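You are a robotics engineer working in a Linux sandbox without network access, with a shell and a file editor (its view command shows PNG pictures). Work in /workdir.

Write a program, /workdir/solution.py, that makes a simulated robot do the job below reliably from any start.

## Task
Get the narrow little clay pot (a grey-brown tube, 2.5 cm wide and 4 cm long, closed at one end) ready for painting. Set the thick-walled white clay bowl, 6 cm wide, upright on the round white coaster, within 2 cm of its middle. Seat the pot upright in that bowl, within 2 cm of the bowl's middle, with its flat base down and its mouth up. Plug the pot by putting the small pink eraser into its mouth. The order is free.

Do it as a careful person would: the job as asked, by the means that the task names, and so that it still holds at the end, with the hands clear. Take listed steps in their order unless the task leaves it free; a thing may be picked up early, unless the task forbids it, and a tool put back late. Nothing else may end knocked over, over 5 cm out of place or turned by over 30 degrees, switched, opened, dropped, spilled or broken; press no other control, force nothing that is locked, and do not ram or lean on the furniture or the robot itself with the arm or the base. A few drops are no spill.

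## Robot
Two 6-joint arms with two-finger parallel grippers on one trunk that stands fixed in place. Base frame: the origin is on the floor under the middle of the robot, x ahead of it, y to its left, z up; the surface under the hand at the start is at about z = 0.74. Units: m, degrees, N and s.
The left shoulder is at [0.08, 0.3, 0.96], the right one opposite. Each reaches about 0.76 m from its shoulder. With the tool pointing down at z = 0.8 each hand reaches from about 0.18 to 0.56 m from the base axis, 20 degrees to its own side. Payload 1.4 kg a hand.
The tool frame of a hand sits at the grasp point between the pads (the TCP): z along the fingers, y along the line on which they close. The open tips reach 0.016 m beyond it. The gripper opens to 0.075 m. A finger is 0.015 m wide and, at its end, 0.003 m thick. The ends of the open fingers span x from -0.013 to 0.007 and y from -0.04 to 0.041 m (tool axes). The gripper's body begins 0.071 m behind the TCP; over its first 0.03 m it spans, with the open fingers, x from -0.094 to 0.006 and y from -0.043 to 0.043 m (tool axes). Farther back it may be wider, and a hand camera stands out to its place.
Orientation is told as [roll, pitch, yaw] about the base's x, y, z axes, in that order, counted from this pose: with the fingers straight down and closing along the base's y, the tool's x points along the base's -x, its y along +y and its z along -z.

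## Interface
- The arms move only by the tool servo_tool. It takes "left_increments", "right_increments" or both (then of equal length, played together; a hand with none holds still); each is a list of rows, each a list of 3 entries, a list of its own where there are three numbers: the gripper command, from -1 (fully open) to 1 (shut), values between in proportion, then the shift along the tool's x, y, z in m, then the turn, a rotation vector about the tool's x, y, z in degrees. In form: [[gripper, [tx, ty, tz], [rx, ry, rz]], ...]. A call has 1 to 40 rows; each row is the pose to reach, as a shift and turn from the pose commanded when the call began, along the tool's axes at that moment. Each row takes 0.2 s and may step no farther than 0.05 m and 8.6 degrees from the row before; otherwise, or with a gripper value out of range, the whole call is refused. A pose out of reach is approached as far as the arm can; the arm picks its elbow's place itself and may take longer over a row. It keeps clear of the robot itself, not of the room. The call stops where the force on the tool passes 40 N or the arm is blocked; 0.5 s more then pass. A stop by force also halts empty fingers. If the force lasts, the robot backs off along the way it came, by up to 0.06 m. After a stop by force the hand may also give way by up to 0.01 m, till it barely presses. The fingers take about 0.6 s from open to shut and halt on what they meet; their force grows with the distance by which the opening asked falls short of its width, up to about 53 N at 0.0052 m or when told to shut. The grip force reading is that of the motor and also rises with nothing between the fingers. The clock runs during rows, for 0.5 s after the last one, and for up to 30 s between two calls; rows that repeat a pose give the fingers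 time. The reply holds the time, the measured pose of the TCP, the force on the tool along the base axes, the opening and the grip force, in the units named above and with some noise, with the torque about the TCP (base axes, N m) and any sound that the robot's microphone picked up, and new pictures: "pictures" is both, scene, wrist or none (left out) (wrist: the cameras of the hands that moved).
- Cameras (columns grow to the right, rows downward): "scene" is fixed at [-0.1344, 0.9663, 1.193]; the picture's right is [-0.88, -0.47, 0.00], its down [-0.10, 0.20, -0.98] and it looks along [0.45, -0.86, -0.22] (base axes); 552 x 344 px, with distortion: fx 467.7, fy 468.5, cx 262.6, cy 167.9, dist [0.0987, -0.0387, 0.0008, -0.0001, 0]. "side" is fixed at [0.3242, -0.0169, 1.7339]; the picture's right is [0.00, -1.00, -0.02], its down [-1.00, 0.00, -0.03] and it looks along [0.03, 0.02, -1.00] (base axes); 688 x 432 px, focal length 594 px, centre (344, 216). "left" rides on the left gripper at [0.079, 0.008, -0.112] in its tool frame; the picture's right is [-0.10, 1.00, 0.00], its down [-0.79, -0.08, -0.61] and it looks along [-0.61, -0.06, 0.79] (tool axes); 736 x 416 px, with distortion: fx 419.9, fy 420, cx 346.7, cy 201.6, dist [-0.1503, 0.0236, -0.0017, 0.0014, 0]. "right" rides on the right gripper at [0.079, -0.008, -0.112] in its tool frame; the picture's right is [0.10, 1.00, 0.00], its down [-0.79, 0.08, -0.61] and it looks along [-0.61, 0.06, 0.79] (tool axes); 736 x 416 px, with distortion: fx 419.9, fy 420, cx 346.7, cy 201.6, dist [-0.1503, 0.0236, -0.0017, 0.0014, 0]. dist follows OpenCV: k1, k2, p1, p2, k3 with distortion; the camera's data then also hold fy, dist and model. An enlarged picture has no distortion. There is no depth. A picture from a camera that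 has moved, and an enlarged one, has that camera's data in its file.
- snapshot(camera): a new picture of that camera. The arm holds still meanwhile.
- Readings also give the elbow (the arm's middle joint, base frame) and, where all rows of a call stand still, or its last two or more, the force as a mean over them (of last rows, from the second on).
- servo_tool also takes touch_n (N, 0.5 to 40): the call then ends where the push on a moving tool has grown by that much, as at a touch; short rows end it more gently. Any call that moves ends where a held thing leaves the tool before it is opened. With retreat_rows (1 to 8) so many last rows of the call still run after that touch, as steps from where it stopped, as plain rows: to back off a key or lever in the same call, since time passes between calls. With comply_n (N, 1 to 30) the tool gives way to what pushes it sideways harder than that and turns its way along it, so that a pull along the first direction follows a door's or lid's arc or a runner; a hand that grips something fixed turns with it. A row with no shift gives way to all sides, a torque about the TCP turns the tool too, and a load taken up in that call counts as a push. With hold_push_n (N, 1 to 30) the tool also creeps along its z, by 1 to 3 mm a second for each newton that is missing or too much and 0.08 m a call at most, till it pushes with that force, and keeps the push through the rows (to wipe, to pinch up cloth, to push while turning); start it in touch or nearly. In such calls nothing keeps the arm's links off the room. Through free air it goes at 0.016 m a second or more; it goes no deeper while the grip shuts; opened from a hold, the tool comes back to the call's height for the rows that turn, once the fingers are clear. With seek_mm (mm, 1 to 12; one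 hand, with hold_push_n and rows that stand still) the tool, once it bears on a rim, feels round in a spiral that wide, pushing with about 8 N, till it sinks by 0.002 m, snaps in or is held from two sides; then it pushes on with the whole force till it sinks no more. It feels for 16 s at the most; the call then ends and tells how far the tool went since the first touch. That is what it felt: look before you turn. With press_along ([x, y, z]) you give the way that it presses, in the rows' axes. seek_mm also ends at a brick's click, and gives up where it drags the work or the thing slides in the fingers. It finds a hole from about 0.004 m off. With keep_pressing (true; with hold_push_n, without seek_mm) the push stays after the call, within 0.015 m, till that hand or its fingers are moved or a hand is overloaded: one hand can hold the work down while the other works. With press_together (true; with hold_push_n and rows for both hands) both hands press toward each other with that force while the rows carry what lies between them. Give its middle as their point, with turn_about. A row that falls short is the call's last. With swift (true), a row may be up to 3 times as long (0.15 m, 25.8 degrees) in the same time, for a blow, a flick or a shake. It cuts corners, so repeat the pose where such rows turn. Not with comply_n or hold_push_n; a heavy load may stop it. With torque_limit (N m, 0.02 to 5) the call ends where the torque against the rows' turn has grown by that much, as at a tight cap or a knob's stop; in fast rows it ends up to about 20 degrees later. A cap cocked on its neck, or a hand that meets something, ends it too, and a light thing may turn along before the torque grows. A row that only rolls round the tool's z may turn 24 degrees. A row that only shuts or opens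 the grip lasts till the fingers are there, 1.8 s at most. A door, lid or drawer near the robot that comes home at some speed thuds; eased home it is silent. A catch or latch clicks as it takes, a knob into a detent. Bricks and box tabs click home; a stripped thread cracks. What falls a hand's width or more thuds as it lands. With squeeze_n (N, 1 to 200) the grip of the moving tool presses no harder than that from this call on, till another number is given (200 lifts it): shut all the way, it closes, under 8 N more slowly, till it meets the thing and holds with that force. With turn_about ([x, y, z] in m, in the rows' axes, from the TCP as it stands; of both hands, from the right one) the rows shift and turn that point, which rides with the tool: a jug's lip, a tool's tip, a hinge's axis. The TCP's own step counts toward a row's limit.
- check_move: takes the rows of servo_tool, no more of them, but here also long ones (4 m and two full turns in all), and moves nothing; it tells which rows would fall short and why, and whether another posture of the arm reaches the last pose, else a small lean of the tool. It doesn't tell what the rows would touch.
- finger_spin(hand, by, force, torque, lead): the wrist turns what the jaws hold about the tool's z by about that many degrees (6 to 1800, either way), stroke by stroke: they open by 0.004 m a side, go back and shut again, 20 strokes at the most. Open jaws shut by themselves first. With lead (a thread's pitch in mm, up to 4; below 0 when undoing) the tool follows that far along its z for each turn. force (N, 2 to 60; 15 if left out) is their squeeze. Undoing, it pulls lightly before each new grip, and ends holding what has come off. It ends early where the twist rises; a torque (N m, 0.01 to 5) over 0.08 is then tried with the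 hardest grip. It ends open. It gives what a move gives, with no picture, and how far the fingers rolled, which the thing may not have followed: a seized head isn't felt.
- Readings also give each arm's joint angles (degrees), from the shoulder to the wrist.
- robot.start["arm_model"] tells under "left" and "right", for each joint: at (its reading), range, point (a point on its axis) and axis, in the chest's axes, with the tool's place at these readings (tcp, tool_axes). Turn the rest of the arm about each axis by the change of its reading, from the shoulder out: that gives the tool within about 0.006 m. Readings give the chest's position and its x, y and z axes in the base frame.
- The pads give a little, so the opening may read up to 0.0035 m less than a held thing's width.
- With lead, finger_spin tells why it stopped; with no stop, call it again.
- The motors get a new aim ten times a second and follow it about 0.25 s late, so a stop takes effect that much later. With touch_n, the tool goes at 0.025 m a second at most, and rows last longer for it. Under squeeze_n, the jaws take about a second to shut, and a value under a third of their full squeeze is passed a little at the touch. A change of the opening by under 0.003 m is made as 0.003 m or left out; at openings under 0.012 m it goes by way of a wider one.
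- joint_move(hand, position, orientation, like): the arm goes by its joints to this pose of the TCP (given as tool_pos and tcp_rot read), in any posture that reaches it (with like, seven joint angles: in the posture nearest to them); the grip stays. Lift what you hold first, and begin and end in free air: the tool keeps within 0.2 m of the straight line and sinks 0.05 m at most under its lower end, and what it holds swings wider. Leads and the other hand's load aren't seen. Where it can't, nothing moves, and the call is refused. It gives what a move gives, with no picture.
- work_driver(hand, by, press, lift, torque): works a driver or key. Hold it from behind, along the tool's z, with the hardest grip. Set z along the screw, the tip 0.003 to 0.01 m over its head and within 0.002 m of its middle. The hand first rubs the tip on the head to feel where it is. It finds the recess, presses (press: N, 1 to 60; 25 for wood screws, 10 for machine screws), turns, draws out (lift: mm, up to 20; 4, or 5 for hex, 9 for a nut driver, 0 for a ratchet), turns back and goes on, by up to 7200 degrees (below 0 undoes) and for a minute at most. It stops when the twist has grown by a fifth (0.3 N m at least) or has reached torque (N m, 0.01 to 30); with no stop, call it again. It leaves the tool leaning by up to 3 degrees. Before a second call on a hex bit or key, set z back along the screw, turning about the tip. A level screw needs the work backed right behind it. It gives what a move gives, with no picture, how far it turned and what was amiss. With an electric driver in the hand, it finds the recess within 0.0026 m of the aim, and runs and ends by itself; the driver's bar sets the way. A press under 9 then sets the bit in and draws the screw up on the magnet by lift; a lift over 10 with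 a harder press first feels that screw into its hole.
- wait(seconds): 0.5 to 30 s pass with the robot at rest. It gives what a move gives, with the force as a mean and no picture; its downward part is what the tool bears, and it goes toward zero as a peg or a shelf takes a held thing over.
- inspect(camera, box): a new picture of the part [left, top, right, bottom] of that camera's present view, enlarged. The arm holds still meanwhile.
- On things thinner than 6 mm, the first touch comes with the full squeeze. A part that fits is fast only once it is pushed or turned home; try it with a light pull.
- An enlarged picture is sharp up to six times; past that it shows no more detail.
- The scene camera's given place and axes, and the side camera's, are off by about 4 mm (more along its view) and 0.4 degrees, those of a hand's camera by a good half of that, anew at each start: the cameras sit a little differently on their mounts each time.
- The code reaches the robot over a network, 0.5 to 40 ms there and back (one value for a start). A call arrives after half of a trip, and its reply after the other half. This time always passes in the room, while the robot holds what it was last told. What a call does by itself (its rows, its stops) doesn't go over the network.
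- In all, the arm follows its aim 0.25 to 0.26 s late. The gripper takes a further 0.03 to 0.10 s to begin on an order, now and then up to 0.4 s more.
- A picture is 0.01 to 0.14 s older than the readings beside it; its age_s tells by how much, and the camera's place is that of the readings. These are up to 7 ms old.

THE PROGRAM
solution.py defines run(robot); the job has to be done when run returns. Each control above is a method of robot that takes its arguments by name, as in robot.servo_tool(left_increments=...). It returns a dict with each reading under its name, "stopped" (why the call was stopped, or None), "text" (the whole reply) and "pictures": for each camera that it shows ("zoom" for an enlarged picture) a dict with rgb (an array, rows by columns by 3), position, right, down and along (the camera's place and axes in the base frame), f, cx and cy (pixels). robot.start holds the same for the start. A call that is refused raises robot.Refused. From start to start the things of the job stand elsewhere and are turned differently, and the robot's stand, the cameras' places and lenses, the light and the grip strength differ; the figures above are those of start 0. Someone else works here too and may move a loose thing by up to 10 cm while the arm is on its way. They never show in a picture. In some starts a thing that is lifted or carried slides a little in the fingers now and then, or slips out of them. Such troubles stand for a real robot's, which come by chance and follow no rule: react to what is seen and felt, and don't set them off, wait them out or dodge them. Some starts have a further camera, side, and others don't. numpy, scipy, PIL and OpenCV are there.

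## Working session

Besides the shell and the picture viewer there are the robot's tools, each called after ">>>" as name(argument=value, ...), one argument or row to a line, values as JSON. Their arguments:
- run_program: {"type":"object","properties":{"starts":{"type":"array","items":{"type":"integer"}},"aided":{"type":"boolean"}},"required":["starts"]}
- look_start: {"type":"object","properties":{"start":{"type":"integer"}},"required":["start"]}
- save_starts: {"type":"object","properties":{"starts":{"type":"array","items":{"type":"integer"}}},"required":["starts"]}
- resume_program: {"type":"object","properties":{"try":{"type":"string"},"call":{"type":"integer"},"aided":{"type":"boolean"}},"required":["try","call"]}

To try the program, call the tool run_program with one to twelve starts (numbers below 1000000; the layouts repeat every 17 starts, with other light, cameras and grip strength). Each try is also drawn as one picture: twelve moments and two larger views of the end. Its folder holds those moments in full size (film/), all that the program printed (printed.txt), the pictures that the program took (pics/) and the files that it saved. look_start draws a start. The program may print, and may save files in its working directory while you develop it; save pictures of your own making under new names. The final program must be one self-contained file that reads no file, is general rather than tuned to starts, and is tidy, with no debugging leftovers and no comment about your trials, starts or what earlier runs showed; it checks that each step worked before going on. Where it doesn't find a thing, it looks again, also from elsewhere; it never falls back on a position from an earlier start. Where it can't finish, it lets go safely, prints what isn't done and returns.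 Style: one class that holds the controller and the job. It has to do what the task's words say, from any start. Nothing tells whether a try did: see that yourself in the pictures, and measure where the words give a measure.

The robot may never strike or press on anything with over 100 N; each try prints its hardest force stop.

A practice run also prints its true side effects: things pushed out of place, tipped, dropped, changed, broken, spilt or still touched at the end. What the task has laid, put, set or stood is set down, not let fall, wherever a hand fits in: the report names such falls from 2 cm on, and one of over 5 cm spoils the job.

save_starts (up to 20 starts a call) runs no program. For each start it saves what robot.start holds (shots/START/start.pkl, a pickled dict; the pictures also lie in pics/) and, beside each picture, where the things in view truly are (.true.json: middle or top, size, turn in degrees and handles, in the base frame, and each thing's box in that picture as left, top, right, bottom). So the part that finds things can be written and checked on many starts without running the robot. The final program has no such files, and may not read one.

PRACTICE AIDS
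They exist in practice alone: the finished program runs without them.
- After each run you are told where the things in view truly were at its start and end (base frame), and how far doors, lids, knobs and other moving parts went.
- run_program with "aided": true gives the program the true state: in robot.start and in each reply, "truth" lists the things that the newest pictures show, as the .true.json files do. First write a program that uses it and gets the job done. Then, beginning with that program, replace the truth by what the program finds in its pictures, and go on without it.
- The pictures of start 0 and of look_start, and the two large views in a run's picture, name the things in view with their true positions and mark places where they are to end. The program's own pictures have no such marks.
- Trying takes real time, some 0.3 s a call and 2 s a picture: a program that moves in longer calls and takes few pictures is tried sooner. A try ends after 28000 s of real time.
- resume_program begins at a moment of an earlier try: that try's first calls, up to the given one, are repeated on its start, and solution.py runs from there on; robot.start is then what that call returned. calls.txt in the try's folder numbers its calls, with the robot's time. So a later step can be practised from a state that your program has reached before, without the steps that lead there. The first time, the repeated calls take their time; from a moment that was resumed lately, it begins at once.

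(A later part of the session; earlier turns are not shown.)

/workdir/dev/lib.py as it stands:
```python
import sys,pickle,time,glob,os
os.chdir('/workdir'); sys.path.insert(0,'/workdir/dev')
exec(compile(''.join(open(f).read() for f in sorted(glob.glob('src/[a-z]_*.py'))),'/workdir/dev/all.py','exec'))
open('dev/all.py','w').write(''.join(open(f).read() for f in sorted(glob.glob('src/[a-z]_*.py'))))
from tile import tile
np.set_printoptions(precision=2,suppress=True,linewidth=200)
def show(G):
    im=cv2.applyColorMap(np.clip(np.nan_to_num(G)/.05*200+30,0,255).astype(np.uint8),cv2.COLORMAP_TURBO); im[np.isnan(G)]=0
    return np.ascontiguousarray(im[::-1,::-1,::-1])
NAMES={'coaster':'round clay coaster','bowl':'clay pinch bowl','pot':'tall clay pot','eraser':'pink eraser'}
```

```bash
cd /workdir && cat src/g_job.py
```

```text
    # ------------------------------------------------------------ carrying

    def pick(self, plan):
        """Take a thing as planned, and lift it."""
        name, hand = plan.name, plan.hand

        def grasp_pose():
            pose = self.things[name]
            axes = turn_onto(plan.R @ plan.grip.axis, pose.axis) @ plan.R
            return pose.p - axes @ plan.grip.p, axes

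        self.park(self.other(hand))
        self.set_fingers(hand, gaping(name))
        p, R = grasp_pose()
        self.travel(hand, p + HOVER * UP, R)
        for rise in (HOVER, 0.018, 0):
            for _ in range(3):
                self.settle(hand, p + rise * UP, R, 0.0012 + 0.1 * rise)
                view, = self.look([hand], middle(name, self.things[name]))
                spread = loose(0.002, 0.0005 if view.located else 0.0015, 0.7, 4)
                require(self.refit(name, [view], spread), f"the {name} was not where it had been")
                p, R = grasp_pose()
                miss = np.abs(p + rise * UP - self.tool(hand)[0]).max()
                if miss < 0.002 + 0.1 * rise:
                    break
            require(miss < 0.005 + 0.1 * rise, f"the fingers did not get to the {name}")
        self.set_fingers(hand, 0, squeeze_n=SQUEEZE)
        require(abs(self.opening(hand) - 2 * radius_of(name) + 0.002) < 0.006, f"the {name} was missed")
        self.last_seen[name] = self.things.pop(name)
        grip = in_tool(self.last_seen[name], *self.tool(hand))
        centre, axis = middle(name, grip) * [1, 0, 1], unit(grip.axis * [1, 0, 1])
        self.held = Record(name=name, hand=hand, width=self.opening(hand), plan=plan, tries=0,
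                           grip=make_pose(centre - axis * height_of(name) / 2, axis))
        self.raise_hand(hand, 0.02)

    def measure_held(self, own, observer=None):
        """The true pose of the held thing, which may have slid in the fingers; None if unseen."""
        name, hand = self.held.name, self.held.hand
        p, R = self.tool(hand)
        views = [own] + [observer] * (observer is not None and own.located)
        sliding = block_diag(R, R) @ np.diag([0.002, 0.0007, 0.002, 0.02, 0.09 if name in LONG else 0.03, 0.02])
        relief, expected = self.relief(), self.held_pose()
        fit = fit_thing(name, expected, views, sliding, relief)
        if fit.share < FOUND[name] + 0.15:
            pads = p + R @ [PAD_MIDDLE, 0, 0.009]
            for swing in turn(R[:, 1], np.radians([0, -18, 18])):
                for drop in (0.0, 0.005):
                    guess = make_pose(pads + swing @ (expected.p - pads) - drop * UP, swing @ expected.axis)
                    other = fit_thing(name, guess, views, sliding, relief)
                    fit = other if other.share > fit.share + 0.05 else fit
        if fit.share < FOUND[name]:
            return None
        self.held.grip = in_tool(fit.pose, p, R)
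        if observer is not None and not own.located:
            seen = fit_thing(name, fit.pose, [observer], loose(0.003, 0.003, 1.5), relief)
            if seen.share > FOUND[name] and seen.count > 15:
                return seen.pose
        return fit.pose

    def free_length(self):
        """How much of the held thing, from its base, is clear of the fingers."""
        corners = np.vstack(hand_parts(self.opening(self.held.hand))[:6])
        return ((corners[corners[:, 2] > 0] - self.held.grip.p) @ self.held.grip.axis).min()

    def leaving(self, place, support, clear):
        """The best pose of the tool for having the held thing at a place, with its score."""
        name, hand, grip = self.held.name, self.held.hand, self.held.grip
        may_tilt = support is None and name in LONG and is_upright(place)
        tilts = np.radians([0, -5, 5, -10, 10, -14, 14] if may_tilt else [0])
        grips = Record(p=grip.p + 0 * tilts[:, None], axis=turn([0, 1, 0], tilts) @ grip.axis)
        p, R = tool_poses(grips, place)
        score = self.rate(hand, name, p, R, clear) - 1.4 * np.abs(tilts)[:, None]
        score += 0.01 * np.einsum("...ij,ij->...", R, self.tool(hand)[1])
        best = np.unravel_index(score.argmax(), score.shape)
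        return Record(place=place, support=support, p=p[best], R=R[best], score=score[best])

    def is_ready_for(self, name):
        """Whether the held thing can go onto its support now."""
        if self.lost:
            return False
        if name == "eraser":
            return is_standing(self.things["pot"]) and LEAST_ENTRY + 0.001 < self.free_length() < 0.0155
        return name == "bowl" or self.is_seated("bowl", "coaster")

    def destination(self):
        """Where the held thing goes: as planned if that still works, else to the handiest free place."""
        name, plan = self.held.name, self.held.plan
        clear = self.clearance_for(name)
        way = None
        if plan.stop is None and self.held.tries < 3 and self.is_ready_for(name):
            way = self.leaving(self.seat(SUPPORTS[name]), SUPPORTS[name], clear)
        elif plan.stop is not None and self.held.tries == 0:
            way = self.leaving(plan.stop, None, clear)
        if way is not None and way.score > min(plan.value, 0.4) - 0.3:
            return way
        ways = [(self.leaving(stop, None, clear), cost + 0.3 * (not is_upright(stop)))
                for stop, cost in self.stops(name, self.held_pose())]
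        require(ways, f"no free place was found for the {name}")
        way, _ = max(ways, key=lambda option: option[0].score - option[1])
        require(way.score > -0.35, f"no place in reach was found for the {name}")
        return way

    def line_up(self, place, support, target):
        """Bring the held thing, as both cameras see it, just over its place.

        Returns the pose of the tool, and of the thing, for when it is down."""
        name, hand = self.held.name, self.held.hand
        near, gap = ENTRY[support] + 0.004, ENTRY[support] + 0.022
        for _ in range(9):
            own, observer = self.look([hand, self.other(hand)], target)
            pose = self.measure_held(own, observer)
            require(pose is not None or support is None, f"the {name} could not be made out in the fingers")
            pose = pose or self.held_pose()
            if support is None:
                low = pose.p[2] - hull_points(name, pose)[:, 2].min()
                down, way_up = make_pose(np.r_[place.p[:2], TABLE + low], pose.axis), UP
            else:
                spread = loose(0.002, 0.0007, 1.5 if support == "pot" else 0.5)
                require(self.refit(support, [own] * own.located + [observer], spread),
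                        f"the {support} was not where it had been")
                down = self.seat(support)
                way_up = down.axis
            turning, (p, R) = turn_onto(pose.axis, down.axis), self.tool(hand)
            p, R = down.p + turning @ (p - pose.p), turning @ R
            height = (pose.p - down.p) @ way_up
            aside = apart(pose.p, down.p + height * way_up)
            if aside < AIM[support] and height < near + 0.003:
                return p, R, down
            if aside < 0.006 or support is None:
                gap = near
            self.settle(hand, p + gap * way_up, R, min(0.7 * AIM[support], 0.002), 0.006)
        raise RuntimeError(f"the {name} could not be lined up with its place")

    def lower(self, way, target):
        """Lower the held thing until its place bears it. Returns its pose there."""
        p, R, down = self.line_up(way.place, way.support, target)
        if self.sink(self.held.hand, p, R, down.axis if way.support else UP, 0.0005) > 0.004:
            self.shunned += [down.p] * (way.support is None)
            raise RuntimeError(f"something was in the way of the {self.held.name}")
        return down

    def insert(self, target):
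        """Bring the eraser into the pot's mouth, lifting it off again whenever it catches on the rim."""
        hand, self.pressed = self.held.hand, False
        for _ in range(6):
            p, R, down = self.line_up(None, "pot", target)
            entry = ENTRY["pot"] - self.sink(hand, p, R, down.axis, self.free_length() - ENTRY["pot"] - 0.0005)
            if entry > LEAST_ENTRY:
                return down
            self.settle(hand, p + (ENTRY["pot"] + 0.005) * down.axis, R, 0.0015)
        raise RuntimeError("the eraser kept catching on the rim of the pot")

    def put(self):
        """Set the held thing down, on its support or on the table, and see how it rests."""
        name, hand = self.held.name, self.held.hand
        self.park(self.other(hand))
        self.measure_held(*self.look([hand], middle(name, self.held_pose())))
        way = self.destination()
        self.held.tries += 1
        self.travel(hand, way.p + (ENTRY[way.support] + 0.022) * UP, way.R)
        target = way.place.p + (ENTRY[way.support] + 0.007) * UP
        outlook = self.outlook(self.other(hand), target, way.R @ SIGHT)
        if outlook is not None:
            self.travel(self.other(hand), *outlook)
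        down = self.insert(target) if way.support == "pot" else self.lower(way, target)
        self.things[name] = make_pose(down.p, UP if way.support is None and is_upright(down) else down.axis)
        self.let_go()
        self.verify(name, way.support)

    def let_go(self):
        name, hand = self.held.name, self.held.hand
        self.held = None
        self.set_fingers(hand, gaping(name))
        self.raise_hand(hand, HOVER)

    def verify(self, name, support):
        """See that a thing rests where it was left, and what is under it too."""
        name = "pot" if support == "pot" else name
        pose = self.things[name]
        views = self.look(HANDS, middle(name, pose))
        guesses = [pose] + tilted(pose, 11, 6) if support == "bowl" else []
        require(self.refit(name, views, loose(0.002, 0.002, 4, 5), guesses), f"the {name} did not stay in place")
        for under in {"coaster": ["coaster"], "bowl": ["bowl", "coaster"]}.get(support, []):
            require(self.refit(under, views, loose(0.002, 0.001, 0.5)), f"the {under} did not stay in place")
        if support == "pot" or name == "plugged pot":
            self.check_plug(views)
            require(not self.missing(), "the eraser did not stay in the pot")
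        if support == "bowl":
            pot = self.things[self.pot]
            offset = (on_axis(pot, 0.018) - self.things["bowl"].p) * [1, 1, 0]
            self.level_offset = unit(offset) * min(np.linalg.norm(offset), 0.005)
            self.allowed_tilt = min(self.allowed_tilt + 2.5, 13)

    def press_plug(self):
        """Push the eraser deeper into the pot with the tips of the shut fingers."""
        plan = self.plan("eraser", self.things["eraser"])
        pot, hand, R = self.things["pot"], plan.hand, plan.R
        tips = np.array(FINGER_PARTS[0]) * [1, 0, 1] @ R.T
        p = on_axis(pot, FLUSH - 0.004) - tips[(tips @ pot.axis).argmin()]
        self.park(self.other(hand))
        self.travel(hand, p + HOVER * pot.axis, R)
        require(self.refit("pot", self.look([hand], on_axis(pot, 0.03)), loose(0.002, 0.0005, 0.5)),
                "the pot was not where it had been")
        p += self.things["pot"].p - pot.p
        self.set_fingers(hand, 0)
        self.settle(hand, p + 0.016 * pot.axis, R)
        self.sink(hand, p, R, pot.axis, 0)
        self.pressed = True
        self.raise_hand(hand, HOVER)
        self.set_fingers(hand, FULL_OPENING)
        self.verify("eraser", "pot")

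    # ------------------------------------------------------------ the job

    def seat(self, support):
        """The pose in which the next thing belongs on a support."""
        pose = self.things[support]
        if support == "pot":
            return make_pose(on_axis(pose, height_of("pot") - ENTRY["pot"]), pose.axis)
        return make_pose(on_axis(pose, floor_of(support)) + self.level_offset * (support == "bowl"))

    def is_seated(self, name, support):
        if name not in self.things or support not in self.things:
            return False
        pose, seat = self.things[name], self.seat(support)
        if name == "eraser":
            return apart(pose.p, seat.p) < 0.003 and pose.p[2] < seat.p[2] + 0.006 and is_upright(pose, 15)
        return (apart(pose.p, self.things[support].p) < 0.012 and abs(pose.p[2] - seat.p[2]) < 0.005
                and is_upright(pose, max(self.allowed_tilt, 6.5)))

    def undone(self):
        steps = {"the pot is not plugged with the eraser": self.pot == "plugged pot",
                 "the bowl is not on the coaster": self.is_seated("bowl", "coaster"),
                 "the pot is not upright in the bowl": self.is_seated(self.pot, "bowl")}
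        return [step for step, done in steps.items() if not done]

    def next_carry(self):
        """The pot is stood on the table and plugged there, where it is steady; then comes the stack."""
        pot, bowl = self.things[self.pot], self.seat("coaster")
        bowl_set = self.is_seated("bowl", "coaster")
        if self.pot == "plugged pot" and bowl_set:
            return self.plan(self.pot, self.seat("bowl"))
        standing = is_standing(pot)
        bowl = self.things["bowl"] if bowl_set else bowl
        if self.pot == "pot" or not standing:
            plan = self.plan(self.pot, make_pose(on_axis(bowl, floor_of("bowl"))), standing, heights_of("bowl", bowl))
            if plan.stop is not None:
                return plan
        name = "eraser" if self.pot == "pot" else "bowl"
        return self.plan(name, self.seat(SUPPORTS[name]))

    def withdraw(self):
        """After a trouble, open the hands that hold nothing and lift both clear."""
        for hand in HANDS:
            if self.tool(hand)[0][2] < TABLE + 0.12:
                if not self.holds(hand) and self.grips[hand] == 1:
                    self.set_fingers(hand, min(self.opening(hand) + 0.015, FULL_OPENING))
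                self.raise_hand(hand, 0.03 if self.holds(hand) else HOVER)

    def set_down(self):
        """Lower what is held onto the table, where it is or else where it was taken, and let go."""
        name, hand = self.held.name, self.held.hand
        places = [self.held_pose().p] + [spot for spot, _ in self.spots]
        occupied = widen(self.relief(), radius_of(name) + 0.025) > 0.008
        place = min(places, key=lambda place: look_up(occupied, place) + apart(place[:2], places[0][:2]))
        p, R = self.tool(hand)
        p = p + np.r_[place[:2] - places[0][:2], TABLE - hull_points(name, self.held_pose())[:, 2].min()]
        self.travel(hand, p + 0.025 * UP, R)
        self.sink(hand, p, R, UP, 0.004)
        self.let_go()

    def work(self):
        """Find the things and do what is left of the job. What is held is put down first."""
        self.withdraw()
        for _ in range(MOST_STEPS):
            if self.held is not None:
                self.put()
            elif not self.surveyed:
                self.survey()
            elif not self.undone():
                return
            elif self.is_seated("eraser", "pot") and not self.pressed:
                self.press_plug()
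            else:
                self.pick(self.next_carry())

    def attempt(self, step, *arguments):
        try:
            step(*arguments)
        except (RuntimeError, self.robot.Refused) as trouble:
            print("Trouble:", trouble)
            self.surveyed = False
            return False
        return True

    def run(self):
        for _ in range(MOST_TROUBLES):
            if self.attempt(self.work):
                break
        if self.held is not None and not self.attempt(self.set_down) and self.held is not None:
            self.attempt(self.let_go)
        for hand in HANDS:
            self.attempt(self.park, hand)
        print("Not done: " + "; ".join(self.undone()) if self.undone() else "Done.")


def run(robot):
    PotJob(robot).run()
```

```bash
cd /workdir && cat src/e_see.py
```

```text
    # ------------------------------------------------------------ where the hands truly are

    def joints(self, hand):
        return inverse(self.arms[hand], *read_tool(self.reading, hand))[0]

    def opening(self, hand):
        return self.reading[hand + "_grip_width"]

    def error_at(self, hand, q):
        """The shift and turn from read to true tool pose that the pictures predict at q."""
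        learnt = self.errors.get(hand)
        if learnt is None:
            return np.zeros(q.shape[:-1] + (6,))
        local = (local_error(q, learnt.q) * learnt.weights).sum(-2)
        return error_modes(self.arms[hand], q) @ learnt.modes + local

    def learn_errors(self):
        for hand in HANDS:
            views = [view for view in self.views if view.hand == hand]
            errors = np.concatenate([reading_error(view)[0] for view in views])
            weights = np.linalg.solve(error_covariance(views), errors)
            self.errors[hand] = Record(q=np.array([view.q for view in views]),
                                       weights=weights.reshape(-1, 6),
                                       modes=np.concatenate([view.modes for view in views]).T @ weights)

    def error_of(self, hand, p, R):
        return self.error_at(hand, inverse(self.arms[hand], p, R)[0])

    def as_true(self, hand, p, R):
        """The true pose of the fingers when the tool is read at this pose."""
        error = self.error_of(hand, p, R)
        R = turn_by(error[..., 3:]) @ R
        return p + error[..., :3] + R @ self.seats[hand], R

    def as_read(self, hand, p, R):
        """What the readings will say when the fingers truly have this pose."""
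        read = p, R
        for _ in range(3 if p.ndim == 1 else 1):
            error = self.error_of(hand, *read)
            read = p - error[..., :3] - R @ self.seats[hand], turn_by(-error[..., 3:]) @ R
        return read

    def tool(self, hand):
        return self.as_true(hand, *read_tool(self.reading, hand))

    def holds(self, hand):
        return self.held is not None and self.held.hand == hand

    def held_pose(self):
        return in_base(self.held.grip, *self.tool(self.held.hand))

    def hand_corners(self, hand):
        p, R = self.tool(hand)
        return [p + part @ R.T for part in hand_parts(self.opening(hand))]

    # ------------------------------------------------------------ pictures

    def mask(self, view):
        """Note what the two hands, and a thing that they hold, hide in a view."""
        own, other = self.hand_corners(view.hand)[:-3], self.hand_corners(self.other(view.hand))
        held = [] if self.held is None else [hull_points(self.held.name, self.held_pose())]
        view.parts = [faces(corners) for corners in own + other]
        view.free = mask_parts(view, own + held, 0.0035) & mask_parts(view, other, 0.012)

    def new_view(self, picture, hand):
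        """A hand camera's picture, placed as well as is known before matching it."""
        view = make_view(picture, self.opening(hand))
        view.hand, view.q, view.tool = hand, self.joints(hand), read_tool(self.reading, hand)
        if view.opening > FULL_OPENING - 0.003:
            seat, share = fit_fingers(view, *view.tool)
            if share > 0.65:
                self.seat_fits[hand].append(seat)
                self.seats[hand] = np.median(self.seat_fits[hand], axis=0)
        view.modes = error_modes(self.arms[hand], view.q)
        view.read_p, view.read_R, view.located = view.p, view.R, False
        error = self.error_at(hand, view.q)
        view.R = turn_by(error[3:]) @ view.R
        view.p = view.tool[0] + error[:3] + turn_by(error[3:]) @ (view.p - view.tool[0])
        self.mask(view)
        return view

    def locate(self, new, passes):
        """Fix the poses of new views by the table, in passes of (pitch, reach), and keep them."""
        views, first, matches = self.views + new, len(self.views), {}
        for pitch, reach in passes:
            covers = np.array([table_cover(view, 0.008, pitch) for view in views])
            for j in range(first, len(views)):
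                shared = (covers[:j] & covers[j]).sum((1, 2))
                order = [i for i in np.argsort(-shared) if shared[i] > 40]
                same = [i for i in order if views[i].hand == views[j].hand]
                for i in same[:4] + [i for i in order if i not in same][:2]:
                    cells = np.argwhere(covers[i] & covers[j])
                    low, high = AREA[0] + 0.008 * (cells.min(0) - 1), AREA[0] + 0.008 * (cells.max(0) + 1)
                    match = match_table(*(flatten(views[k], pitch, low, high) for k in (i, j)),
                                        int(reach / pitch))
                    if match is not None:
                        matches[i, j] = match
            adjust_views(views, first, matches, (27, 9, 3, 1, 1) if reach > 0.01 else (4, 1, 1))
            matches = {(i, j): match for (i, j), match in matches.items()
                       if match_misfit(views[i], views[j], match) < 1.5 * match.pitch}
        for j, view in enumerate(new, first):
            view.located = sum(len(match.rays[0]) for pair, match in matches.items() if j in pair) >= 30
        self.views += [view for view in new if view.located or not first]
        self.learn_errors()

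    def enlarge(self, view, picture, target):
        """The part of a camera's view around a place, enlarged; or the view, if it is that close."""
        pixel, depth = project(view, target)
        size = np.array(picture["rgb"].shape[1::-1])
        half = size / 2 * np.clip(0.1 * view.f / depth / size[1], 1 / 6, 1)
        if half[1] > 0.3 * size[1]:
            return view
        centre = np.clip(pixel - view.centre + (picture["cx"], picture["cy"]), half, size - half)
        box = np.r_[centre - half, centre + half].astype(int).tolist()
        return make_view(self.robot.inspect(camera=view.hand, box=box)["pictures"]["zoom"])

    def look(self, hands, target):
        """Close views of a place by the cameras of these hands, with the cameras' true poses."""
        self.note(self.robot.wait(seconds=0.5))
        pictures = [self.robot.snapshot(camera=hand)["pictures"][hand] for hand in hands]
        views = [self.new_view(picture, hand) for picture, hand in zip(pictures, hands)]
        zooms = [self.enlarge(view, picture, target) for view, picture in zip(views, pictures)]
        for k, (picture, hand, zoom) in enumerate(zip(pictures, hands, zooms)):
            view = views[k]
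            self.locate([view], CLOSE_PASSES)
            if not view.located:
                view = self.new_view(picture, hand)
            self.mask(view)
            views[k] = Record(**{**vars(view), "rgb": zoom.rgb, "valid": zoom.valid, "f": zoom.f,
                                 "centre": zoom.centre})
        return views

    # ------------------------------------------------------------ finding the things

    def relief(self, *without):
        """The heights of all that is on the table, but for the things named."""
        return np.maximum(self.clutter, self.relief_of_things(*without))

    def relief_of_things(self, *without):
        return np.max([0 * self.clutter] + [heights_of(name, pose) for name, pose in self.things.items()
                                            if name not in without], axis=0)

    def tour(self, shift):
        """Views of the whole table, by both hands."""
        views = []
        for k, (*place, yaw, pitch) in enumerate(TOUR):
            goals = {hand: (np.add(place, shift) * [1, side, 1], tool_axes(side * yaw, pitch))
                     for hand, side in zip(HANDS, (1, -1))}
            for hand in HANDS:
                if k == 0:
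                    self.travel(hand, *goals[hand])
                self.grips[hand] = 1.0 if 0 < k < len(TOUR) - 1 else -1.0
            self.glide(goals, rests=4)
            for hand in HANDS:
                picture = self.note(self.robot.snapshot(camera=hand))["pictures"][hand]
                views.append(self.new_view(picture, hand))
        self.locate(views, SURVEY_PASSES)
        return views

    def survey(self):
        """Measure the relief of the table and find the things, from elsewhere if one is missing."""
        self.last_seen.update(self.things)
        for shift in TOUR_SHIFTS:
            views = self.tour(shift)
            typical, greatest = measure_relief(views)
            self.clutter, self.spots = cautious(greatest), plain_spots(views, typical, 20)
            self.things = {}
            for name in ("bowl", "coaster", self.pot, "eraser"):
                if name in self.missing() and self.find(name, views, np.nan_to_num(typical)) and name in POTS:
                    self.check_plug(views)
            for name, pose in self.things.items():
                self.erase(name, pose)
            self.lost, self.surveyed = set(), not self.missing()
            if self.surveyed:
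                return
        raise RuntimeError("could not find the " + " and the ".join(self.missing()))

    def missing(self):
        wanted = ["bowl", "coaster", self.pot] + ["eraser"] * (self.pot == "pot")
        return [name for name in wanted if name not in self.things]

    def erase(self, name, pose):
        """Take a thing out of the clutter, with its blurred border but without its neighbours."""
        top = hull_points(name, pose)[:, 2].max() - TABLE
        near = footprint(name, pose, 0.012) & (self.clutter < top + 0.008)
        neighbours = widen(np.where(near, 0, self.clutter), 0.01) * ~footprint(name, pose, 0.002)
        self.clutter = np.where(near, np.minimum(self.clutter, neighbours), self.clutter)

    def guesses(self, name, heights):
        """Poses in which a thing may be, each with a spread and with how unlikely it is."""
        flat, perched = loose(0.003, 0.001, 1.5, 10), loose(0.004, 0.002, 8, 10)
        guesses = [(self.last_seen[name], flat, 0.1)] if name in self.last_seen else []
        under = np.zeros(heights.shape)
        if name in LONG and "coaster" in self.things:
            under = heights_of("coaster", self.things["coaster"])
        for pose, cost in likely_poses(name, heights - under, 6):
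            poses = [(pose, cost)]
            if name == "pot" or not is_upright(pose):
                poses.append((resting(name, middle(name, pose), -pose.axis), cost + 0.15 * is_upright(pose)))
            rise = look_up(under, middle(name, pose))
            guesses += [(make_pose(pose.p + rise * UP, pose.axis), flat, cost) for pose, cost in poses]
        if name == "bowl" and self.last_seen:
            stack = np.where(heights > 0.032, 0.012, heights - floor_of("coaster"))
            guesses += [(make_pose(pose.p + floor_of("coaster") * UP), flat, cost)
                        for pose, cost in likely_poses(name, stack, 3)]
        if name == "coaster" and "bowl" in self.things:
            guesses += [(resting(name, self.things["bowl"].p + step), flat, 0.2)
                        for step in 0.008 * np.array([[0, 0, 0], [1, 0, 0], [-1, 0, 0], [0, 1, 0], [0, -1, 0]])]
        support = "bowl" if name in POTS else SUPPORTS.get(name)
        if name in LONG and support in self.things:
            seat = self.seat(support)
            if look_up(widen(heights, 0.01), seat.p) > seat.p[2] - TABLE + 0.018:
                guesses += [(seat, perched, 0.2)] + [(pose, perched, 0.25) for pose in tilted(seat, 22, 6)]
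                guesses += [(make_pose(pose.p + 0.01 * UP - 0.4 * height_of(name) * pose.axis * [1, 1, 0],
                                       pose.axis), perched, 0.3)
                            for degrees in (50, 75) for pose in tilted(seat, degrees, 8)]
        return guesses

    def find(self, name, views, heights):
        """Look for a thing in the views of a survey; False if it is not seen."""
        best, best_value = None, 0.0
        for pose, spread, cost in self.guesses(name, heights):
            relief = np.where(footprint(name, pose, 0.008), np.minimum(self.relief_of_things(), heights), heights)
            seeing = best_views(views, name, pose, relief, 6)
            fit = fit_thing(name, pose, seeing, spread, relief, 0.0006)
            if name in self.last_seen:
                cost += min(3 * max(apart(fit.pose.p, self.last_seen[name].p) - 0.13, 0), 0.2)
            if fit.share > FOUND[name] and fit.share - cost > best_value:
                if name != "eraser" or is_pink(seeing, middle(name, fit.pose)):
                    best, best_value = fit.pose, fit.share - cost
        if best is not None:
            self.things[name] = best
        return best is not None

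    def levelled(self, name):
        """A thing's pose with the height and the tilt that its footing gives it, if it has one."""
        pose = self.things[name]
        axis = pose.axis * ([0, 0, 1] if abs(pose.axis[2]) > 0.7 else [1, 1, 0])
        level = resting(name, middle(name, pose), unit(axis))
        for rise in (0.0, floor_of("coaster")):
            if np.linalg.norm(level.p + rise * UP - pose.p) < 0.0032 and degrees_between(level.axis, pose.axis) < 7:
                return make_pose(level.p + rise * UP, level.axis)
        return pose

    def refit(self, name, views, spread, guesses=()):
        """Measure a thing that stands or lies somewhere anew; False if it is not where it was."""
        if self.held is not None:
            held = faces(hull_points(self.held.name, self.held_pose()))
            views = [Record(**{**vars(view), "parts": view.parts + [held]}) for view in views]
        relief = self.relief(name)
        fit = max((fit_thing(name, pose, views, spread, relief) for pose in guesses or [self.levelled(name)]),
                  key=lambda fit: fit.share)
        if fit.share < FOUND[name] or fit.count < 15:
            self.lost.add(name)
            return False
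        self.things[name] = fit.pose
        return True

    def check_plug(self, views):
        """Note whether the eraser is well in the pot. If it stands high there, it stays a thing of its own."""
        self.things.pop("eraser", None)
        pot = self.things[self.pot]
        relief = np.where(footprint("pot", pot, 0.008), 0, self.relief())
        facing = mouth_views(pot, views, relief)
        if not facing or "eraser" not in self.last_seen:
            return
        top = plug_top(pot, facing, relief)
        del self.things[self.pot]
        self.pot = "plugged pot" if top is not None and top < FLUSH + 0.006 * self.pressed else "pot"
        self.things[self.pot] = self.last_seen[self.pot] = pot
        if top is not None and self.pot == "pot":
            self.things["eraser"] = make_pose(on_axis(pot, top - height_of("eraser")), pot.axis)
            if not self.refit("eraser", views, loose(0.001, 0.002, 4)):
                del self.things["eraser"]
```

```bash
cd /workdir && cat src/b_relief.py src/c_things.py
```

```text
# ---------------------------------------------------------------- relief of the table

def cell_centres():
    x, y = (np.arange(a + CELL / 2, b, CELL) for a, b in AREA.T)
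    return np.stack(np.meshgrid(x, y, indexing="ij"), -1)


def cell_index(points):
    """The cells under points; the border of the map continues outward."""
    return tuple(((np.clip(points[..., k], low, high - CELL / 2) - low) / CELL).astype(int)
                 for k, (low, high) in enumerate(AREA.T))


def look_up(relief, points):
    return relief[cell_index(points)]


def widen(relief, margin):
    """The greatest value within a margin of each cell."""
    cells = int(round(margin / CELL))
    disc = np.hypot(*np.mgrid[-cells:cells + 1, -cells:cells + 1]) < cells + 0.4
    return cv2.dilate(np.float32(relief), np.uint8(disc))


def stereo_depth(a, b):
    """A depth picture, looking about straight down from a, by comparison with b."""
    baseline = np.linalg.norm(b.p - a.p)
    x = unit(b.p - a.p)
    z = unit(x * x[2] - UP)
    height = a.p[2] - TABLE
    eye = Record(p=a.p, R=np.array([x, np.cross(z, x), z]).T, f=height / 0.0011, centre=np.zeros(2))
    shown = cell_centres()[::4, ::4][table_cover(a, 4 * CELL, 0.0012)]
    if len(shown) < 100:
        return None
    pixels = np.clip(project(eye, np.insert(shown, 2, TABLE, axis=1))[0], -450, 450)
    least = int(eye.f * baseline / a.p[2]) - 2
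    count = 16 * int(np.ceil((eye.f * baseline / max(height - 0.2, 0.1) - least) / 16))
    eye.centre = np.array([least + count, 0]) - pixels.min(0)
    size = (pixels.max(0) + eye.centre).astype(int)
    images, masks = [], []
    for view in (a, b):
        grid = plane_to_picture(view, view.p + eye.R @ np.r_[-eye.centre, eye.f], x, eye.R[:, 1])
        ahead = grid[2, 0] * np.arange(size[0]) + grid[2, 1] * np.arange(size[1])[:, None] > -grid[2, 2]
        free = warp(view.free, grid, size, smooth=False) * ahead
        image = warp(cv2.GaussianBlur(log_colours(view.rgb), (0, 0), 0.7), grid, size)
        images.append(np.uint8(np.clip((image - np.log(12)) * 82, 0, 255)) * free[..., None])
        masks.append(cv2.erode(free, np.ones((7, 7))) > 0)
    disparity = cv2.StereoSGBM_create(
        least, count, 5, P1=600, P2=4000, disp12MaxDiff=1, preFilterCap=31, uniquenessRatio=10,
        speckleWindowSize=80, speckleRange=2, mode=cv2.STEREO_SGBM_MODE_SGBM_3WAY
    ).compute(*images) / 16
    rows, cols = np.indices(disparity.shape)
    good = (disparity >= least) & masks[0] & masks[1][rows, np.maximum(cols - disparity.astype(int), 0)]
    eye.depth = np.float32(eye.f * baseline / np.maximum(disparity, 1) * good)
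    rays = np.c_[(np.c_[cols[good], rows[good]] - eye.centre) / eye.f, np.ones(good.sum())]
    eye.points = eye.p + rays * eye.depth[good][:, None] @ eye.R.T
    return eye


def measure_relief(views):
    """Heights above the table (NaN where none is seen): typical ones and the greatest sure ones."""
    eyes = []
    for k, a in enumerate(views):
        for b in views[:k]:
            step = b.p - a.p
            if a.hand == b.hand and 0.04 < np.linalg.norm(step) < 0.115 and abs(unit(step)[2]) < 0.4:
                eyes.append(stereo_depth(a, b))
    eyes = [eye for eye in eyes if eye is not None]
    centres = cell_centres()
    layers = np.full((len(eyes),) + centres.shape[:2], -1.0)
    for layer, eye in zip(layers, eyes):
        cells = np.floor((eye.points[:, :2] - AREA[0]) / CELL).astype(int)
        inside = ((cells >= 0) & (cells < layer.shape)).all(1) & (eye.points[:, 2] < TABLE + 0.175)
        np.maximum.at(layer, tuple(cells[inside].T), eye.points[inside, 2] - TABLE)
    raised = np.nonzero(layers > 0.012)
    points = np.c_[centres[raised[1:]], layers[raised] + TABLE]
    support, seen_through = np.zeros(len(points)), np.zeros(len(points))
    for eye in eyes:
        pixels, depth = project(eye, points)
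        col, row = np.clip(np.round(pixels), 0, np.array(eye.depth.shape[::-1]) - 1).astype(int).T
        beyond = eye.depth[row, col] - depth
        support += np.abs(beyond) < 0.005
        seen_through += beyond > 0.008
    doubtful = (support < 2) | (support < seen_through)
    layers[tuple(index[doubtful] for index in raised)] = -1
    layers = -np.sort(-layers, axis=0)
    count = (layers > -0.015).sum(0)
    typical = np.take_along_axis(layers, count[None] // 2 % len(layers), 0)[0]
    greatest = np.where(layers[0] > 0.05, layers[0], np.take_along_axis(layers, count[None] // 4, 0)[0])
    return np.where(count > 0, typical, np.nan), np.where(count > 0, greatest, np.nan)


def cautious(relief):
    """A relief to steer by. Stereo shows tall things only in part, so they are filled out, and
    wide unseen parts behind the table's front edge count as tall."""
    unseen = np.isnan(relief)
    wide = widen(widen(~unseen, 0.012) == 0, 0.012) > 0
    behind_edge = np.cumsum(~unseen, axis=0) > 20
    relief = np.nan_to_num(relief)
    tall = relief > 0.075
    labels, count = ndimage.label(widen(tall, 0.008))
    filled = np.where(tall, 0, relief)
    for cluster in (tall & (labels == k + 1) for k in range(count)):
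        if cluster.sum() > 20:
            hull = cv2.convexHull(np.int32(np.argwhere(cluster)[:, ::-1]))
            inside = widen(cv2.fillConvexPoly(np.zeros(relief.shape), hull, 1), 0.014) > 0
            filled[inside] = min(1.4 * np.percentile(relief[cluster], 90), TALL)
    gap, nearest = ndimage.distance_transform_edt(unseen, CELL, return_indices=True)
    guessed = np.maximum(filled, widen(filled, 0.004)[tuple(nearest)] * (gap < 0.016))
    return np.where(wide & behind_edge, TALL, np.where(unseen, guessed, filled))


def plain_spots(views, relief, count):
    """Places apart from each other where the table is bare and free of marks, the best first."""
    grid = np.r_[AREA[0] + CELL / 2, TABLE], [0, CELL, 0], [CELL, 0, 0]
    pictures = [np.where(table_cover(view, CELL, 0.001)[..., None],
                         warp(log_colours(view.rgb), plane_to_picture(view, *grid), relief.shape[::-1]),
                         np.nan) for view in views]
    marks = np.nan_to_num([np.linalg.norm(cv2.Laplacian(cv2.blur(picture, (2, 2)), -1), axis=2)
                           for picture in pictures], nan=-1)
    marks = marks.clip(0).sum(0) / np.maximum((marks >= 0).sum(0), 1)
    unseen = widen(widen(~np.isnan(relief), 0.006) == 0, 0.056) > 0
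    heights = np.nan_to_num(relief)
    cost = 3 * widen(marks, 0.026) + 100 * widen(cv2.blur(heights, (5, 5)), 0.026) + 10 * widen(heights, 0.06)
    from_tall = ndimage.distance_transform_edt(cautious(relief) < 0.075, CELL)
    cost += 20 * (0.14 - from_tall).clip(0)
    cost[unseen | (widen(heights, 0.036) > 0.008) | (from_tall < 0.07)] = np.inf
    centres, spots = cell_centres(), []
    cost[(centres[..., 0] > 0.64) | (np.abs(centres[..., 1]) > 0.32)] = np.inf
    while len(spots) < count and np.isfinite(cost.min()):
        spots.append((centres.reshape(-1, 2)[cost.argmin()], cost.min()))
        cost[np.linalg.norm(centres - spots[-1][0], axis=2) < 0.04] = np.inf
    return spots


def clearance(relief):
    """A function that tells, up to 24 mm, how far points keep from the relief."""
    widths = [0.0, 0.002, 0.004, 0.006, 0.008, 0.012, 0.018, 0.024]
    relief = np.where(relief < 0.0045, -0.004, relief)
    layers = [widen(relief, width).ravel() for width in widths]

    def of(points):
        cells = np.ravel_multi_index(cell_index(points), relief.shape)
        height, gap = np.float32(points[..., 2] - TABLE), np.float32(widths[-1])
        for layer, beside in zip(layers, [-1.0] + widths):
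            gap = np.minimum(gap, np.maximum(height - layer[cells], beside))
        return gap
    return of


# ---------------------------------------------------------------- things

def height_of(name):
    return SHAPES[name].parts[-1][-1][1] / 1000


def radius_of(name):
    return max(r for part in SHAPES[name].parts for r, _ in part) / 1000


def floor_of(name):
    return SHAPES[name].hollow[0][1] / 1000


def make_pose(p, axis=UP):
    """A thing's pose: the middle of its base, and the axis from there to its top."""
    return Record(p=np.array(p, float), axis=unit(np.array(axis, float)))


def on_axis(pose, height):
    return pose.p + height * pose.axis


def middle(name, pose):
    return on_axis(pose, height_of(name) / 2)


def resting(name, place, axis=UP):
    """The pose of a thing that rests on the table with its middle over a place."""
    rise = height_of(name) / 2 if abs(axis[2]) > 0.7 else radius_of(name) - 0.0004
    return make_pose(np.r_[place[:2], TABLE + rise] - height_of(name) / 2 * np.array(axis), axis)


def tilted(pose, degrees, count):
    """Poses that lean by so many degrees from a pose, each to another side."""
    sides = turn(pose.axis, np.linspace(0, 2 * np.pi, count, endpoint=False)) @ frame(pose.axis)[:, 0]
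    return [make_pose(pose.p, axis) for axis in turn(sides, np.radians(degrees)) @ pose.axis]


def lathe(profile, pose, count=48):
    """Rings of points around a pose's axis, for a profile in mm."""
    r, h = np.array(profile, float).T[:, :, None] / 1000
    angle = np.linspace(0, 2 * np.pi, count, endpoint=False)
    local = np.stack([r * np.cos(angle), r * np.sin(angle), h + 0 * angle], -1)
    return pose.p + local @ frame(pose.axis).T


def hull_points(name, pose):
    return lathe(np.concatenate(SHAPES[name].parts), pose, 24).reshape(-1, 3)


def resample(line, lengths, spacing):
    """Evenly spaced points along a line whose pieces have the given lengths."""
    along = np.r_[0, np.cumsum(lengths)]
    even = np.arange(spacing / 2, along[-1], spacing)
    return np.stack([np.interp(even, along, column) for column in line.T], -1)


def heights_of(name, pose):
    """A relief that holds only this thing."""
    shape = SHAPES[name]
    profile = np.array([(0, 0)] + sum(shape.parts, []) + shape.hollow[::-1], float)
    profile = np.vstack([profile, (0, profile[-1, 1])])
    profile = resample(profile, np.linalg.norm(np.diff(profile, axis=0), axis=1), 1.0)
    points = lathe(profile, pose, 180).reshape(-1, 3)
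    relief = np.zeros(cell_centres().shape[:2])
    np.maximum.at(relief, cell_index(points), points[:, 2] - TABLE)
    return relief


def footprint(name, pose, margin):
    return widen(heights_of(name, pose), margin) > 0


def outline(name, pose, view):
    """Points on a thing's edges as the view sees them, with their normals there and kinds."""
    shape, pieces, hulls = SHAPES[name], [], []
    spacing = 0.06 * radius_of(name) + 0.0005

    def add(line, kind, shown):
        """A closed line whose outside lies to the right in the picture."""
        pixels, depth = project(view, np.vstack([line, line[:1]]))
        lengths = np.linalg.norm(np.diff(pixels, axis=0), axis=1) * depth.mean() / view.f
        even = resample(np.c_[np.vstack([line, line[:1]]), pixels], lengths, spacing)
        tangents = unit(np.roll(even[:, 3:], -1, 0) - np.roll(even[:, 3:], 1, 0))
        normals = tangents[:, ::-1] * [1, -1]
        normals *= np.sign(((even[:, 3:] - even[:, 3:].mean(0)) * normals).sum())
        keep = shown(even[:, :3], even[:, 3:])
        pieces.append(np.c_[even[:, :3], normals, np.full(len(even), kind)][keep])

    for part in shape.parts:
        points = lathe(part, pose).reshape(-1, 3)
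        pixels = np.float32(project(view, points)[0])
        corners = cv2.convexHull(pixels, returnPoints=False)[:, 0]
        hulls.append((points[corners], pixels[corners]))
    for line, _ in hulls[:2]:
        add(line, STEP, lambda points, pixels: np.array([
            all(cv2.pointPolygonTest(other, tuple(pixel), False) < 0
                for other_line, other in hulls if other_line is not line) for pixel in pixels], bool))
    for radius, height, (outward, upward), kind in shape.rings:
        def facing(points, pixels):
            normals = outward * unit(points - on_axis(pose, height / 1000)) + upward * pose.axis
            return (unit(normals) * unit(view.p - points)).sum(1) > 0.3
        add(lathe([(radius, height)], pose)[0], kind, facing)
    pieces = np.vstack(pieces)
    return pieces[:, :3], pieces[:, 3:5], pieces[:, 5]


def over_relief(eyes, points, relief):
    """Which lines from eyes to points pass over the relief."""
    steps = np.arange(0.004, 0.15, 0.003)[:, None]
    rays = points[..., None, :] + unit(eyes - points)[..., None, :] * steps
    ahead = steps[:, 0] < np.linalg.norm(eyes - points, axis=-1)[..., None] - 0.03
    return (look_up(relief, rays) * ahead < np.maximum(rays[..., 2] - TABLE, 0.01)).all(-1)


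def in_sight(view, points, relief):
    """Which points the view shows, hidden neither by a hand nor by the relief."""
    pixels, depth = project(view, points)
    inside = (sample(view.valid, pixels, smooth=False) > 0) & (depth > 0.03)
    return inside & over_relief(view.p, points, relief) & ~blocked(view.parts, view.p, points, 0.0007)


def find_edges(view, points, normals, kinds, reach):
    """The four clearest edges across each point: offsets (m), weights, and change with a shift."""
    pixels, depth = project(view, points)
    scale = view.f / depth.mean()
    step = max(0.7, 0.00015 * scale)
    offsets = step * np.arange(-int(reach * scale / step) - 3, int(reach * scale / step) + 4)
    tangents = normals[:, ::-1] * [1, -1]
    grid = pixels[:, None] + normals[:, None] * offsets[:, None]
    colours = np.mean([log_colours(sample(view.rgb, grid + tangents[:, None] * side * scale))
                       for side in np.linspace(-0.0008, 0.0008, 7)], 0)
    slope = ndimage.gaussian_filter1d(colours, 1.3, 1, order=1)
    tint = slope - slope.mean(2, keepdims=True)
    strength = np.sqrt(slope.mean(2) ** 2 + 3 * (tint ** 2).sum(2))
    strength[kinds == DARK_INSIDE] = slope.mean(2)[kinds == DARK_INSIDE]
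    width = max(1.3, 0.0004 * scale / step)
    line = ndimage.gaussian_filter1d(colours.mean(2), width, 1, order=2) * width
    strength[kinds == DARK_LINE] = line[kinds == DARK_LINE]
    strength = np.maximum(strength, 0)
    sharp = strength - 0.7 * ndimage.uniform_filter1d(strength, 13, 1)
    before, at, after = strength[:, :-2], strength[:, 1:-1], strength[:, 2:]
    peaks = np.maximum(sharp[:, 1:-1], 0) * ((at > before) & (at >= after))
    peaks *= sample(view.valid, grid[:, 1:-1], smooth=False)
    between = 0.5 * (before - after) / np.minimum(before + after - 2 * at, -1e-9)
    best = np.argsort(-peaks, 1)[:, :4]
    weights = np.take_along_axis(peaks, best, 1) ** 2
    places = np.take_along_axis(offsets[1:-1] + step * np.clip(between, -1, 1), best, 1)
    across = np.c_[normals, -(normals * (pixels - view.centre)).sum(1) / view.f] @ view.R.T
    return places * depth[:, None] / view.f, weights / (weights + 0.008 ** 2), across


def match_edges(offsets, weights, change, start, tolerance, search):
    """The parameters (in standard deviations of their prior) that put most points on edges."""
    def nearness(moves, width):
        gaps = offsets - ((moves - start) @ change.T)[..., None]
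        return weights * np.exp(-0.5 * (gaps / width) ** 2)

    def value(moves, width):
        return 4 * worth * nearness(moves, width).max(-1).sum(-1) - 0.5 * (moves ** 2).sum(-1)

    def refine(moves):
        weighted = change.T * worth / tolerance ** 2
        for width in tolerance * np.array([2, 2, 1.5, 1.5, 1, 1, 1, 1]):
            shares = nearness(moves, width)
            shares /= shares.sum(1, keepdims=True) + 0.15
            moves = np.linalg.solve((weighted * shares.sum(1)) @ change + np.eye(len(start)),
                                    weighted @ (shares * (offsets + (change @ start)[:, None])).sum(1))
        return moves

    worth = 0.3 * min(1.0, 60 / len(offsets))
    starts = [start]
    if search:
        trials = np.random.default_rng(0).normal(size=(800, len(start))) * 1.3
        starts += list(trials[np.argsort(-value(trials, 2 * tolerance))[:6]])
    best = max(map(refine, starts), key=lambda moves: value(moves, tolerance))
    return best, nearness(best, tolerance).max(1)


def fit_thing(name, pose, views, spread, relief, slack=0.0003):
    """The pose that fits the views, the share of its edges that are found, and their count.

    The columns of spread are the likely shifts of the thing's middle, and turns about it."""
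    moves, fitted = np.zeros(spread.shape[1]), pose
    tolerance = np.hypot(slack, SHAPES[name].roughness / 1000)
    for search in (True, False, False):
        found = []
        for view in views:
            points, normals, kinds = outline(name, fitted, view)
            seen = in_sight(view, points, relief)
            if seen.sum() > 5:
                reach = 3 * tolerance + (2.5 * np.abs(spread[:3]).max() if search else 0.0005)
                offsets, weights, across = find_edges(view, points[seen], normals[seen], kinds[seen], reach)
                levers = np.cross(points[seen] - middle(name, fitted), across)
                found.append((offsets, weights, np.c_[across, levers] @ spread))
        if not found:
            return Record(pose=pose, share=0.0, count=0)
        moves, hits = match_edges(*map(np.concatenate, zip(*found)), moves, tolerance, search)
        step = spread @ moves
        axis = turn_by(step[3:]) @ pose.axis
        fitted = make_pose(middle(name, pose) + step[:3] - axis * height_of(name) / 2, axis)
    return Record(pose=fitted, share=hits.mean(), count=len(hits))


def loose(shift, rise, tilt, yaw=0.0):
    """A spread for a fit in the base frame; angles in degrees."""
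    return np.diag(np.r_[shift, shift, rise, np.radians([tilt, tilt, yaw])])


def likely_poses(name, relief, count):
    """Resting poses of a thing that the relief looks most like, the likeliest first."""
    axes = [UP] + [turn(UP, a)[:, 0] for a in np.radians(np.arange(0, 180, 15)) if name in LONG]
    centre = cell_centres()[100, 100]
    half = int((max(radius_of(name), height_of(name) / 2) + 0.01) / CELL)
    crop = (slice(100 - half, 101 + half),) * 2
    relief = np.float32(np.pad(np.clip(np.nan_to_num(relief), 0, height_of(name) + 0.012), half))
    costs = []
    for axis in axes:
        pose = resting(name, centre, axis)
        model = cv2.morphologyEx(heights_of(name, pose), cv2.MORPH_CLOSE, np.ones((9, 9)))[crop]
        model = cv2.GaussianBlur(cv2.dilate(model, np.ones((3, 3))) + model, (0, 0), 0.8) / 2
        weight = 0.4 * footprint(name, pose, 0)[crop] + 0.6 * footprint(name, pose, 0.01)[crop]
        costs.append(cv2.matchTemplate(relief, np.float32(model), cv2.TM_SQDIFF, mask=np.float32(weight))
                     / ((model * weight) ** 2).sum())
    cost = np.min(costs, 0)
    dips = np.argwhere(cost == ndimage.minimum_filter(cost, 9))
    dips = dips[np.argsort(cost[tuple(dips.T)])[:count]]
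    return [(resting(name, cell_centres()[i, j], axes[np.argmin([c[i, j] for c in costs])]), cost[i, j])
            for i, j in dips]


def fit_fingers(view, p, R):
    """The shift of the open fingers, in the tool's axes, from where their camera expects them."""
    edges = np.array([np.linspace(*finger_points(edge, side, view.opening), 10)
                      for side in (-1, 1) for edge in FINGER_EDGES])
    moves, spread = np.zeros(3), 0.002
    for search in (True, False, False):
        points = p + (edges + spread * moves) @ R.T
        normals = unit(np.gradient(project(view, points)[0], axis=1))[..., ::-1] * [1, -1]
        offsets, weights, across = find_edges(view, points.reshape(-1, 3), normals.reshape(-1, 2),
                                              np.full(edges[..., 0].size, STEP), 0.008)
        moves, hits = match_edges(offsets, weights, spread * across @ R, moves, 0.0003, search)
    return spread * moves, hits.mean()


def best_views(views, name, pose, relief, count):
    """The views that show a thing most fully and largest."""
    size = np.array([radius_of(name), height_of(name)]) * 1000
    points = lathe([size * (1, 0.4), size * (1, 0.9)], pose, 8).reshape(-1, 3)
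    worth = [in_sight(view, points, relief).mean() * view.f / np.linalg.norm(view.p - pose.p)
             for view in views]
    return [views[i] for i in np.argsort(worth)[::-1][:count] if worth[i] > 0]


def redness(view, points, size):
    """How much redder than the picture as a whole patches of this size around points look."""
    pixels, depth = project(view, points)
    patches = pixels[:, None] + np.mgrid[-2:3, -2:3].reshape(2, -1).T * size / 4 * view.f / depth.mean()
    here, around = log_colours(sample(view.rgb, patches)), log_colours(view.rgb[::8, ::8].copy())
    return np.median(here @ [1, -1, 0], axis=1) - np.median(around @ [1, -1, 0])


def is_pink(views, point):
    return bool(views) and np.median([redness(view, point[None], 0.005) for view in views]) > PINK


def mouth_views(pot, views, relief):
    """The views that look into a pot's mouth."""
    points = on_axis(pot, np.arange(0.040, 0.045, 0.001)[:, None])
    return [view for view in views
            if unit(view.p - points[0]) @ pot.axis > 0.1 and in_sight(view, points, relief).all()]


def plug_top(pot, views, relief):
    """How far from a pot's base the pink in its mouth ends; None if the mouth is not pink."""
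    points = on_axis(pot, np.arange(0.040, 0.075, 0.001)[:, None])
    mouths, tops = [], []
    for view in views:
        red, steepness = redness(view, points, 0.002), unit(view.p - points[0]) @ pot.axis
        mouths.append(red[:2].mean())
        pink = np.cumprod(red > 0.5 * mouths[-1]).sum()
        if mouths[-1] > PINK and steepness < 0.92 and in_sight(view, points[:pink + 2], relief).all():
            tops.append(0.0395 + pink / 1000 - 0.006 * np.tan(np.arcsin(steepness)))
    return np.percentile(tops, 25) if tops and np.median(mouths) > PINK else None
```

```bash
cd /workdir && ls dev && cat dev/build.sh dev/state.py dev/sum.py dev/lg.sh dev/ed.py && ls runs | tail -20
```

```text
all.py
build.sh
calf.py
calib.py
calls.py
cams.py
collect.py
ed.py
exp1.py
exp2.py
exp3.py
exp4.py
exp5.py
exp6.py
find.py
fing.py
fing2.py
fit.py
footer.py
hm.py
joints.py
kin.py
lag.py
lag2.py
lag3.py
lag4.py
lag5.py
lag6.py
lag7.py
lag8.py
lag9.py
lagdata.py
lg.sh
lib.py
list.py
loc.py
plot.py
poses.pkl
prep.py
resurvey.py
sheet.py
state.py
sum.py
t.py
tile.py
tplan.py
tplug.py
z.py
cd /workdir; cat src/[a-z]_*.py > solution.py; [ "$1" = final ] || cat dev/footer.py >> solution.py; python -m py_compile solution.py && wc -l solution.py
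from lib import *
def load(run,dump=0,call=None):
    start=pickle.load(open('/workdir/shots/%d/start.pkl'%(int(run.split('start')[1]) if int(run.split('start')[1])<37 else 0),'rb'))
    J=PotJob(Record(start=start)); S=pickle.load(open(f'/workdir/runs/{run}/state{dump}.pkl','rb')); arms=J.arms
    J.__dict__.update(S)
    for h in HANDS: J.arms[h]=Record(**{**vars(arms[h]),**vars(S['arms'][h])})
    if call:
        C=pickle.load(open(f'/workdir/runs/{run}/cmd.pkl','rb'))
        J.reading=[c[2] for c in C[:call] if 'left_tool_pos' in c[2]][-1]
    return J
# summary of runs: outcome by the last truth in the log, and events
import sys,glob,re,pickle,numpy as np
for d in sorted(sum([glob.glob('/workdir/runs/%s*'%a) for a in sys.argv[1:]],[])):
    try: L=open(d+'/log.txt').read().split('\n')
    except Exception: print(d,'no log'); continue
    ev=[]
    for l in L:
        if l.startswith('PLAN'): w=l.replace('plugged pot','ppot').split(); ev.append('%s/%s%s(%s)'%(w[1],w[2][0],'' if 'seat' in l else '>spot',w[-3]))
        elif l.startswith('SURVEY'): ev.append('S')
        elif l.startswith(('Trouble','Traceback','PRESS','Not done','Done','!')): ev.append('['+l.strip().replace('Trouble: ','')[:60]+']')
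        elif 'SOUND' in l: ev.append('snd')
    T={}
    for l in L:
        for m in re.finditer(r"'(\w+)': \((\[[^\]]*\]), (\d+)\)",l): T[m[1]]=(np.array(eval(m[2]))*1e3,int(m[3]))
    o=''
    if len(T)==4:
        f=lambda a,b:'%.0f,%+.0f,t%d'%(np.linalg.norm((T[a][0]-T[b][0])[:2]),T[a][0][2]-T[b][0][2],T[a][1])
        o='bowl %s pot %s eraser %s'%(f('bowl','coaster'),f('pot','bowl'),f('eraser','pot'))
    print(d.split('/')[-1],o,'|',' '.join(ev),'|',[l for l in L if l.startswith('time')])
# lg.sh run from-pattern [lines]
sed -n "/$2/,\$p" /workdir/runs/$1/log.txt | grep -v "^  glide" | sed 's/  */ /g; s/\[ /[/g' | head -${3:-30} | cut -c1-${4:-260}
def sub(f,a,b):
    f='/workdir/src/'+f if '/' not in f else f
    s=open(f).read(); assert s.count(a)==1,(f,a,s.count(a)); open(f,'w').write(s.replace(a,b))
def between(f,a,b,new):
    f='/workdir/src/'+f if '/' not in f else f
    s=open(f).read(); assert s.count(a)==1,(f,a,s.count(a)); i=s.index(a); j=s.index(b,i) if b else len(s); open(f,'w').write(s[:i]+new+s[j:])
015_start0
015_start1
015_start2
015_start5
015_start6
015_start7
016_start1
016_start7
017_start7
018_start7
019_start1
019_start10
019_start3
019_start7
020_start0
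020_start11
020_start2
020_start3
020_start5
020_start6
```

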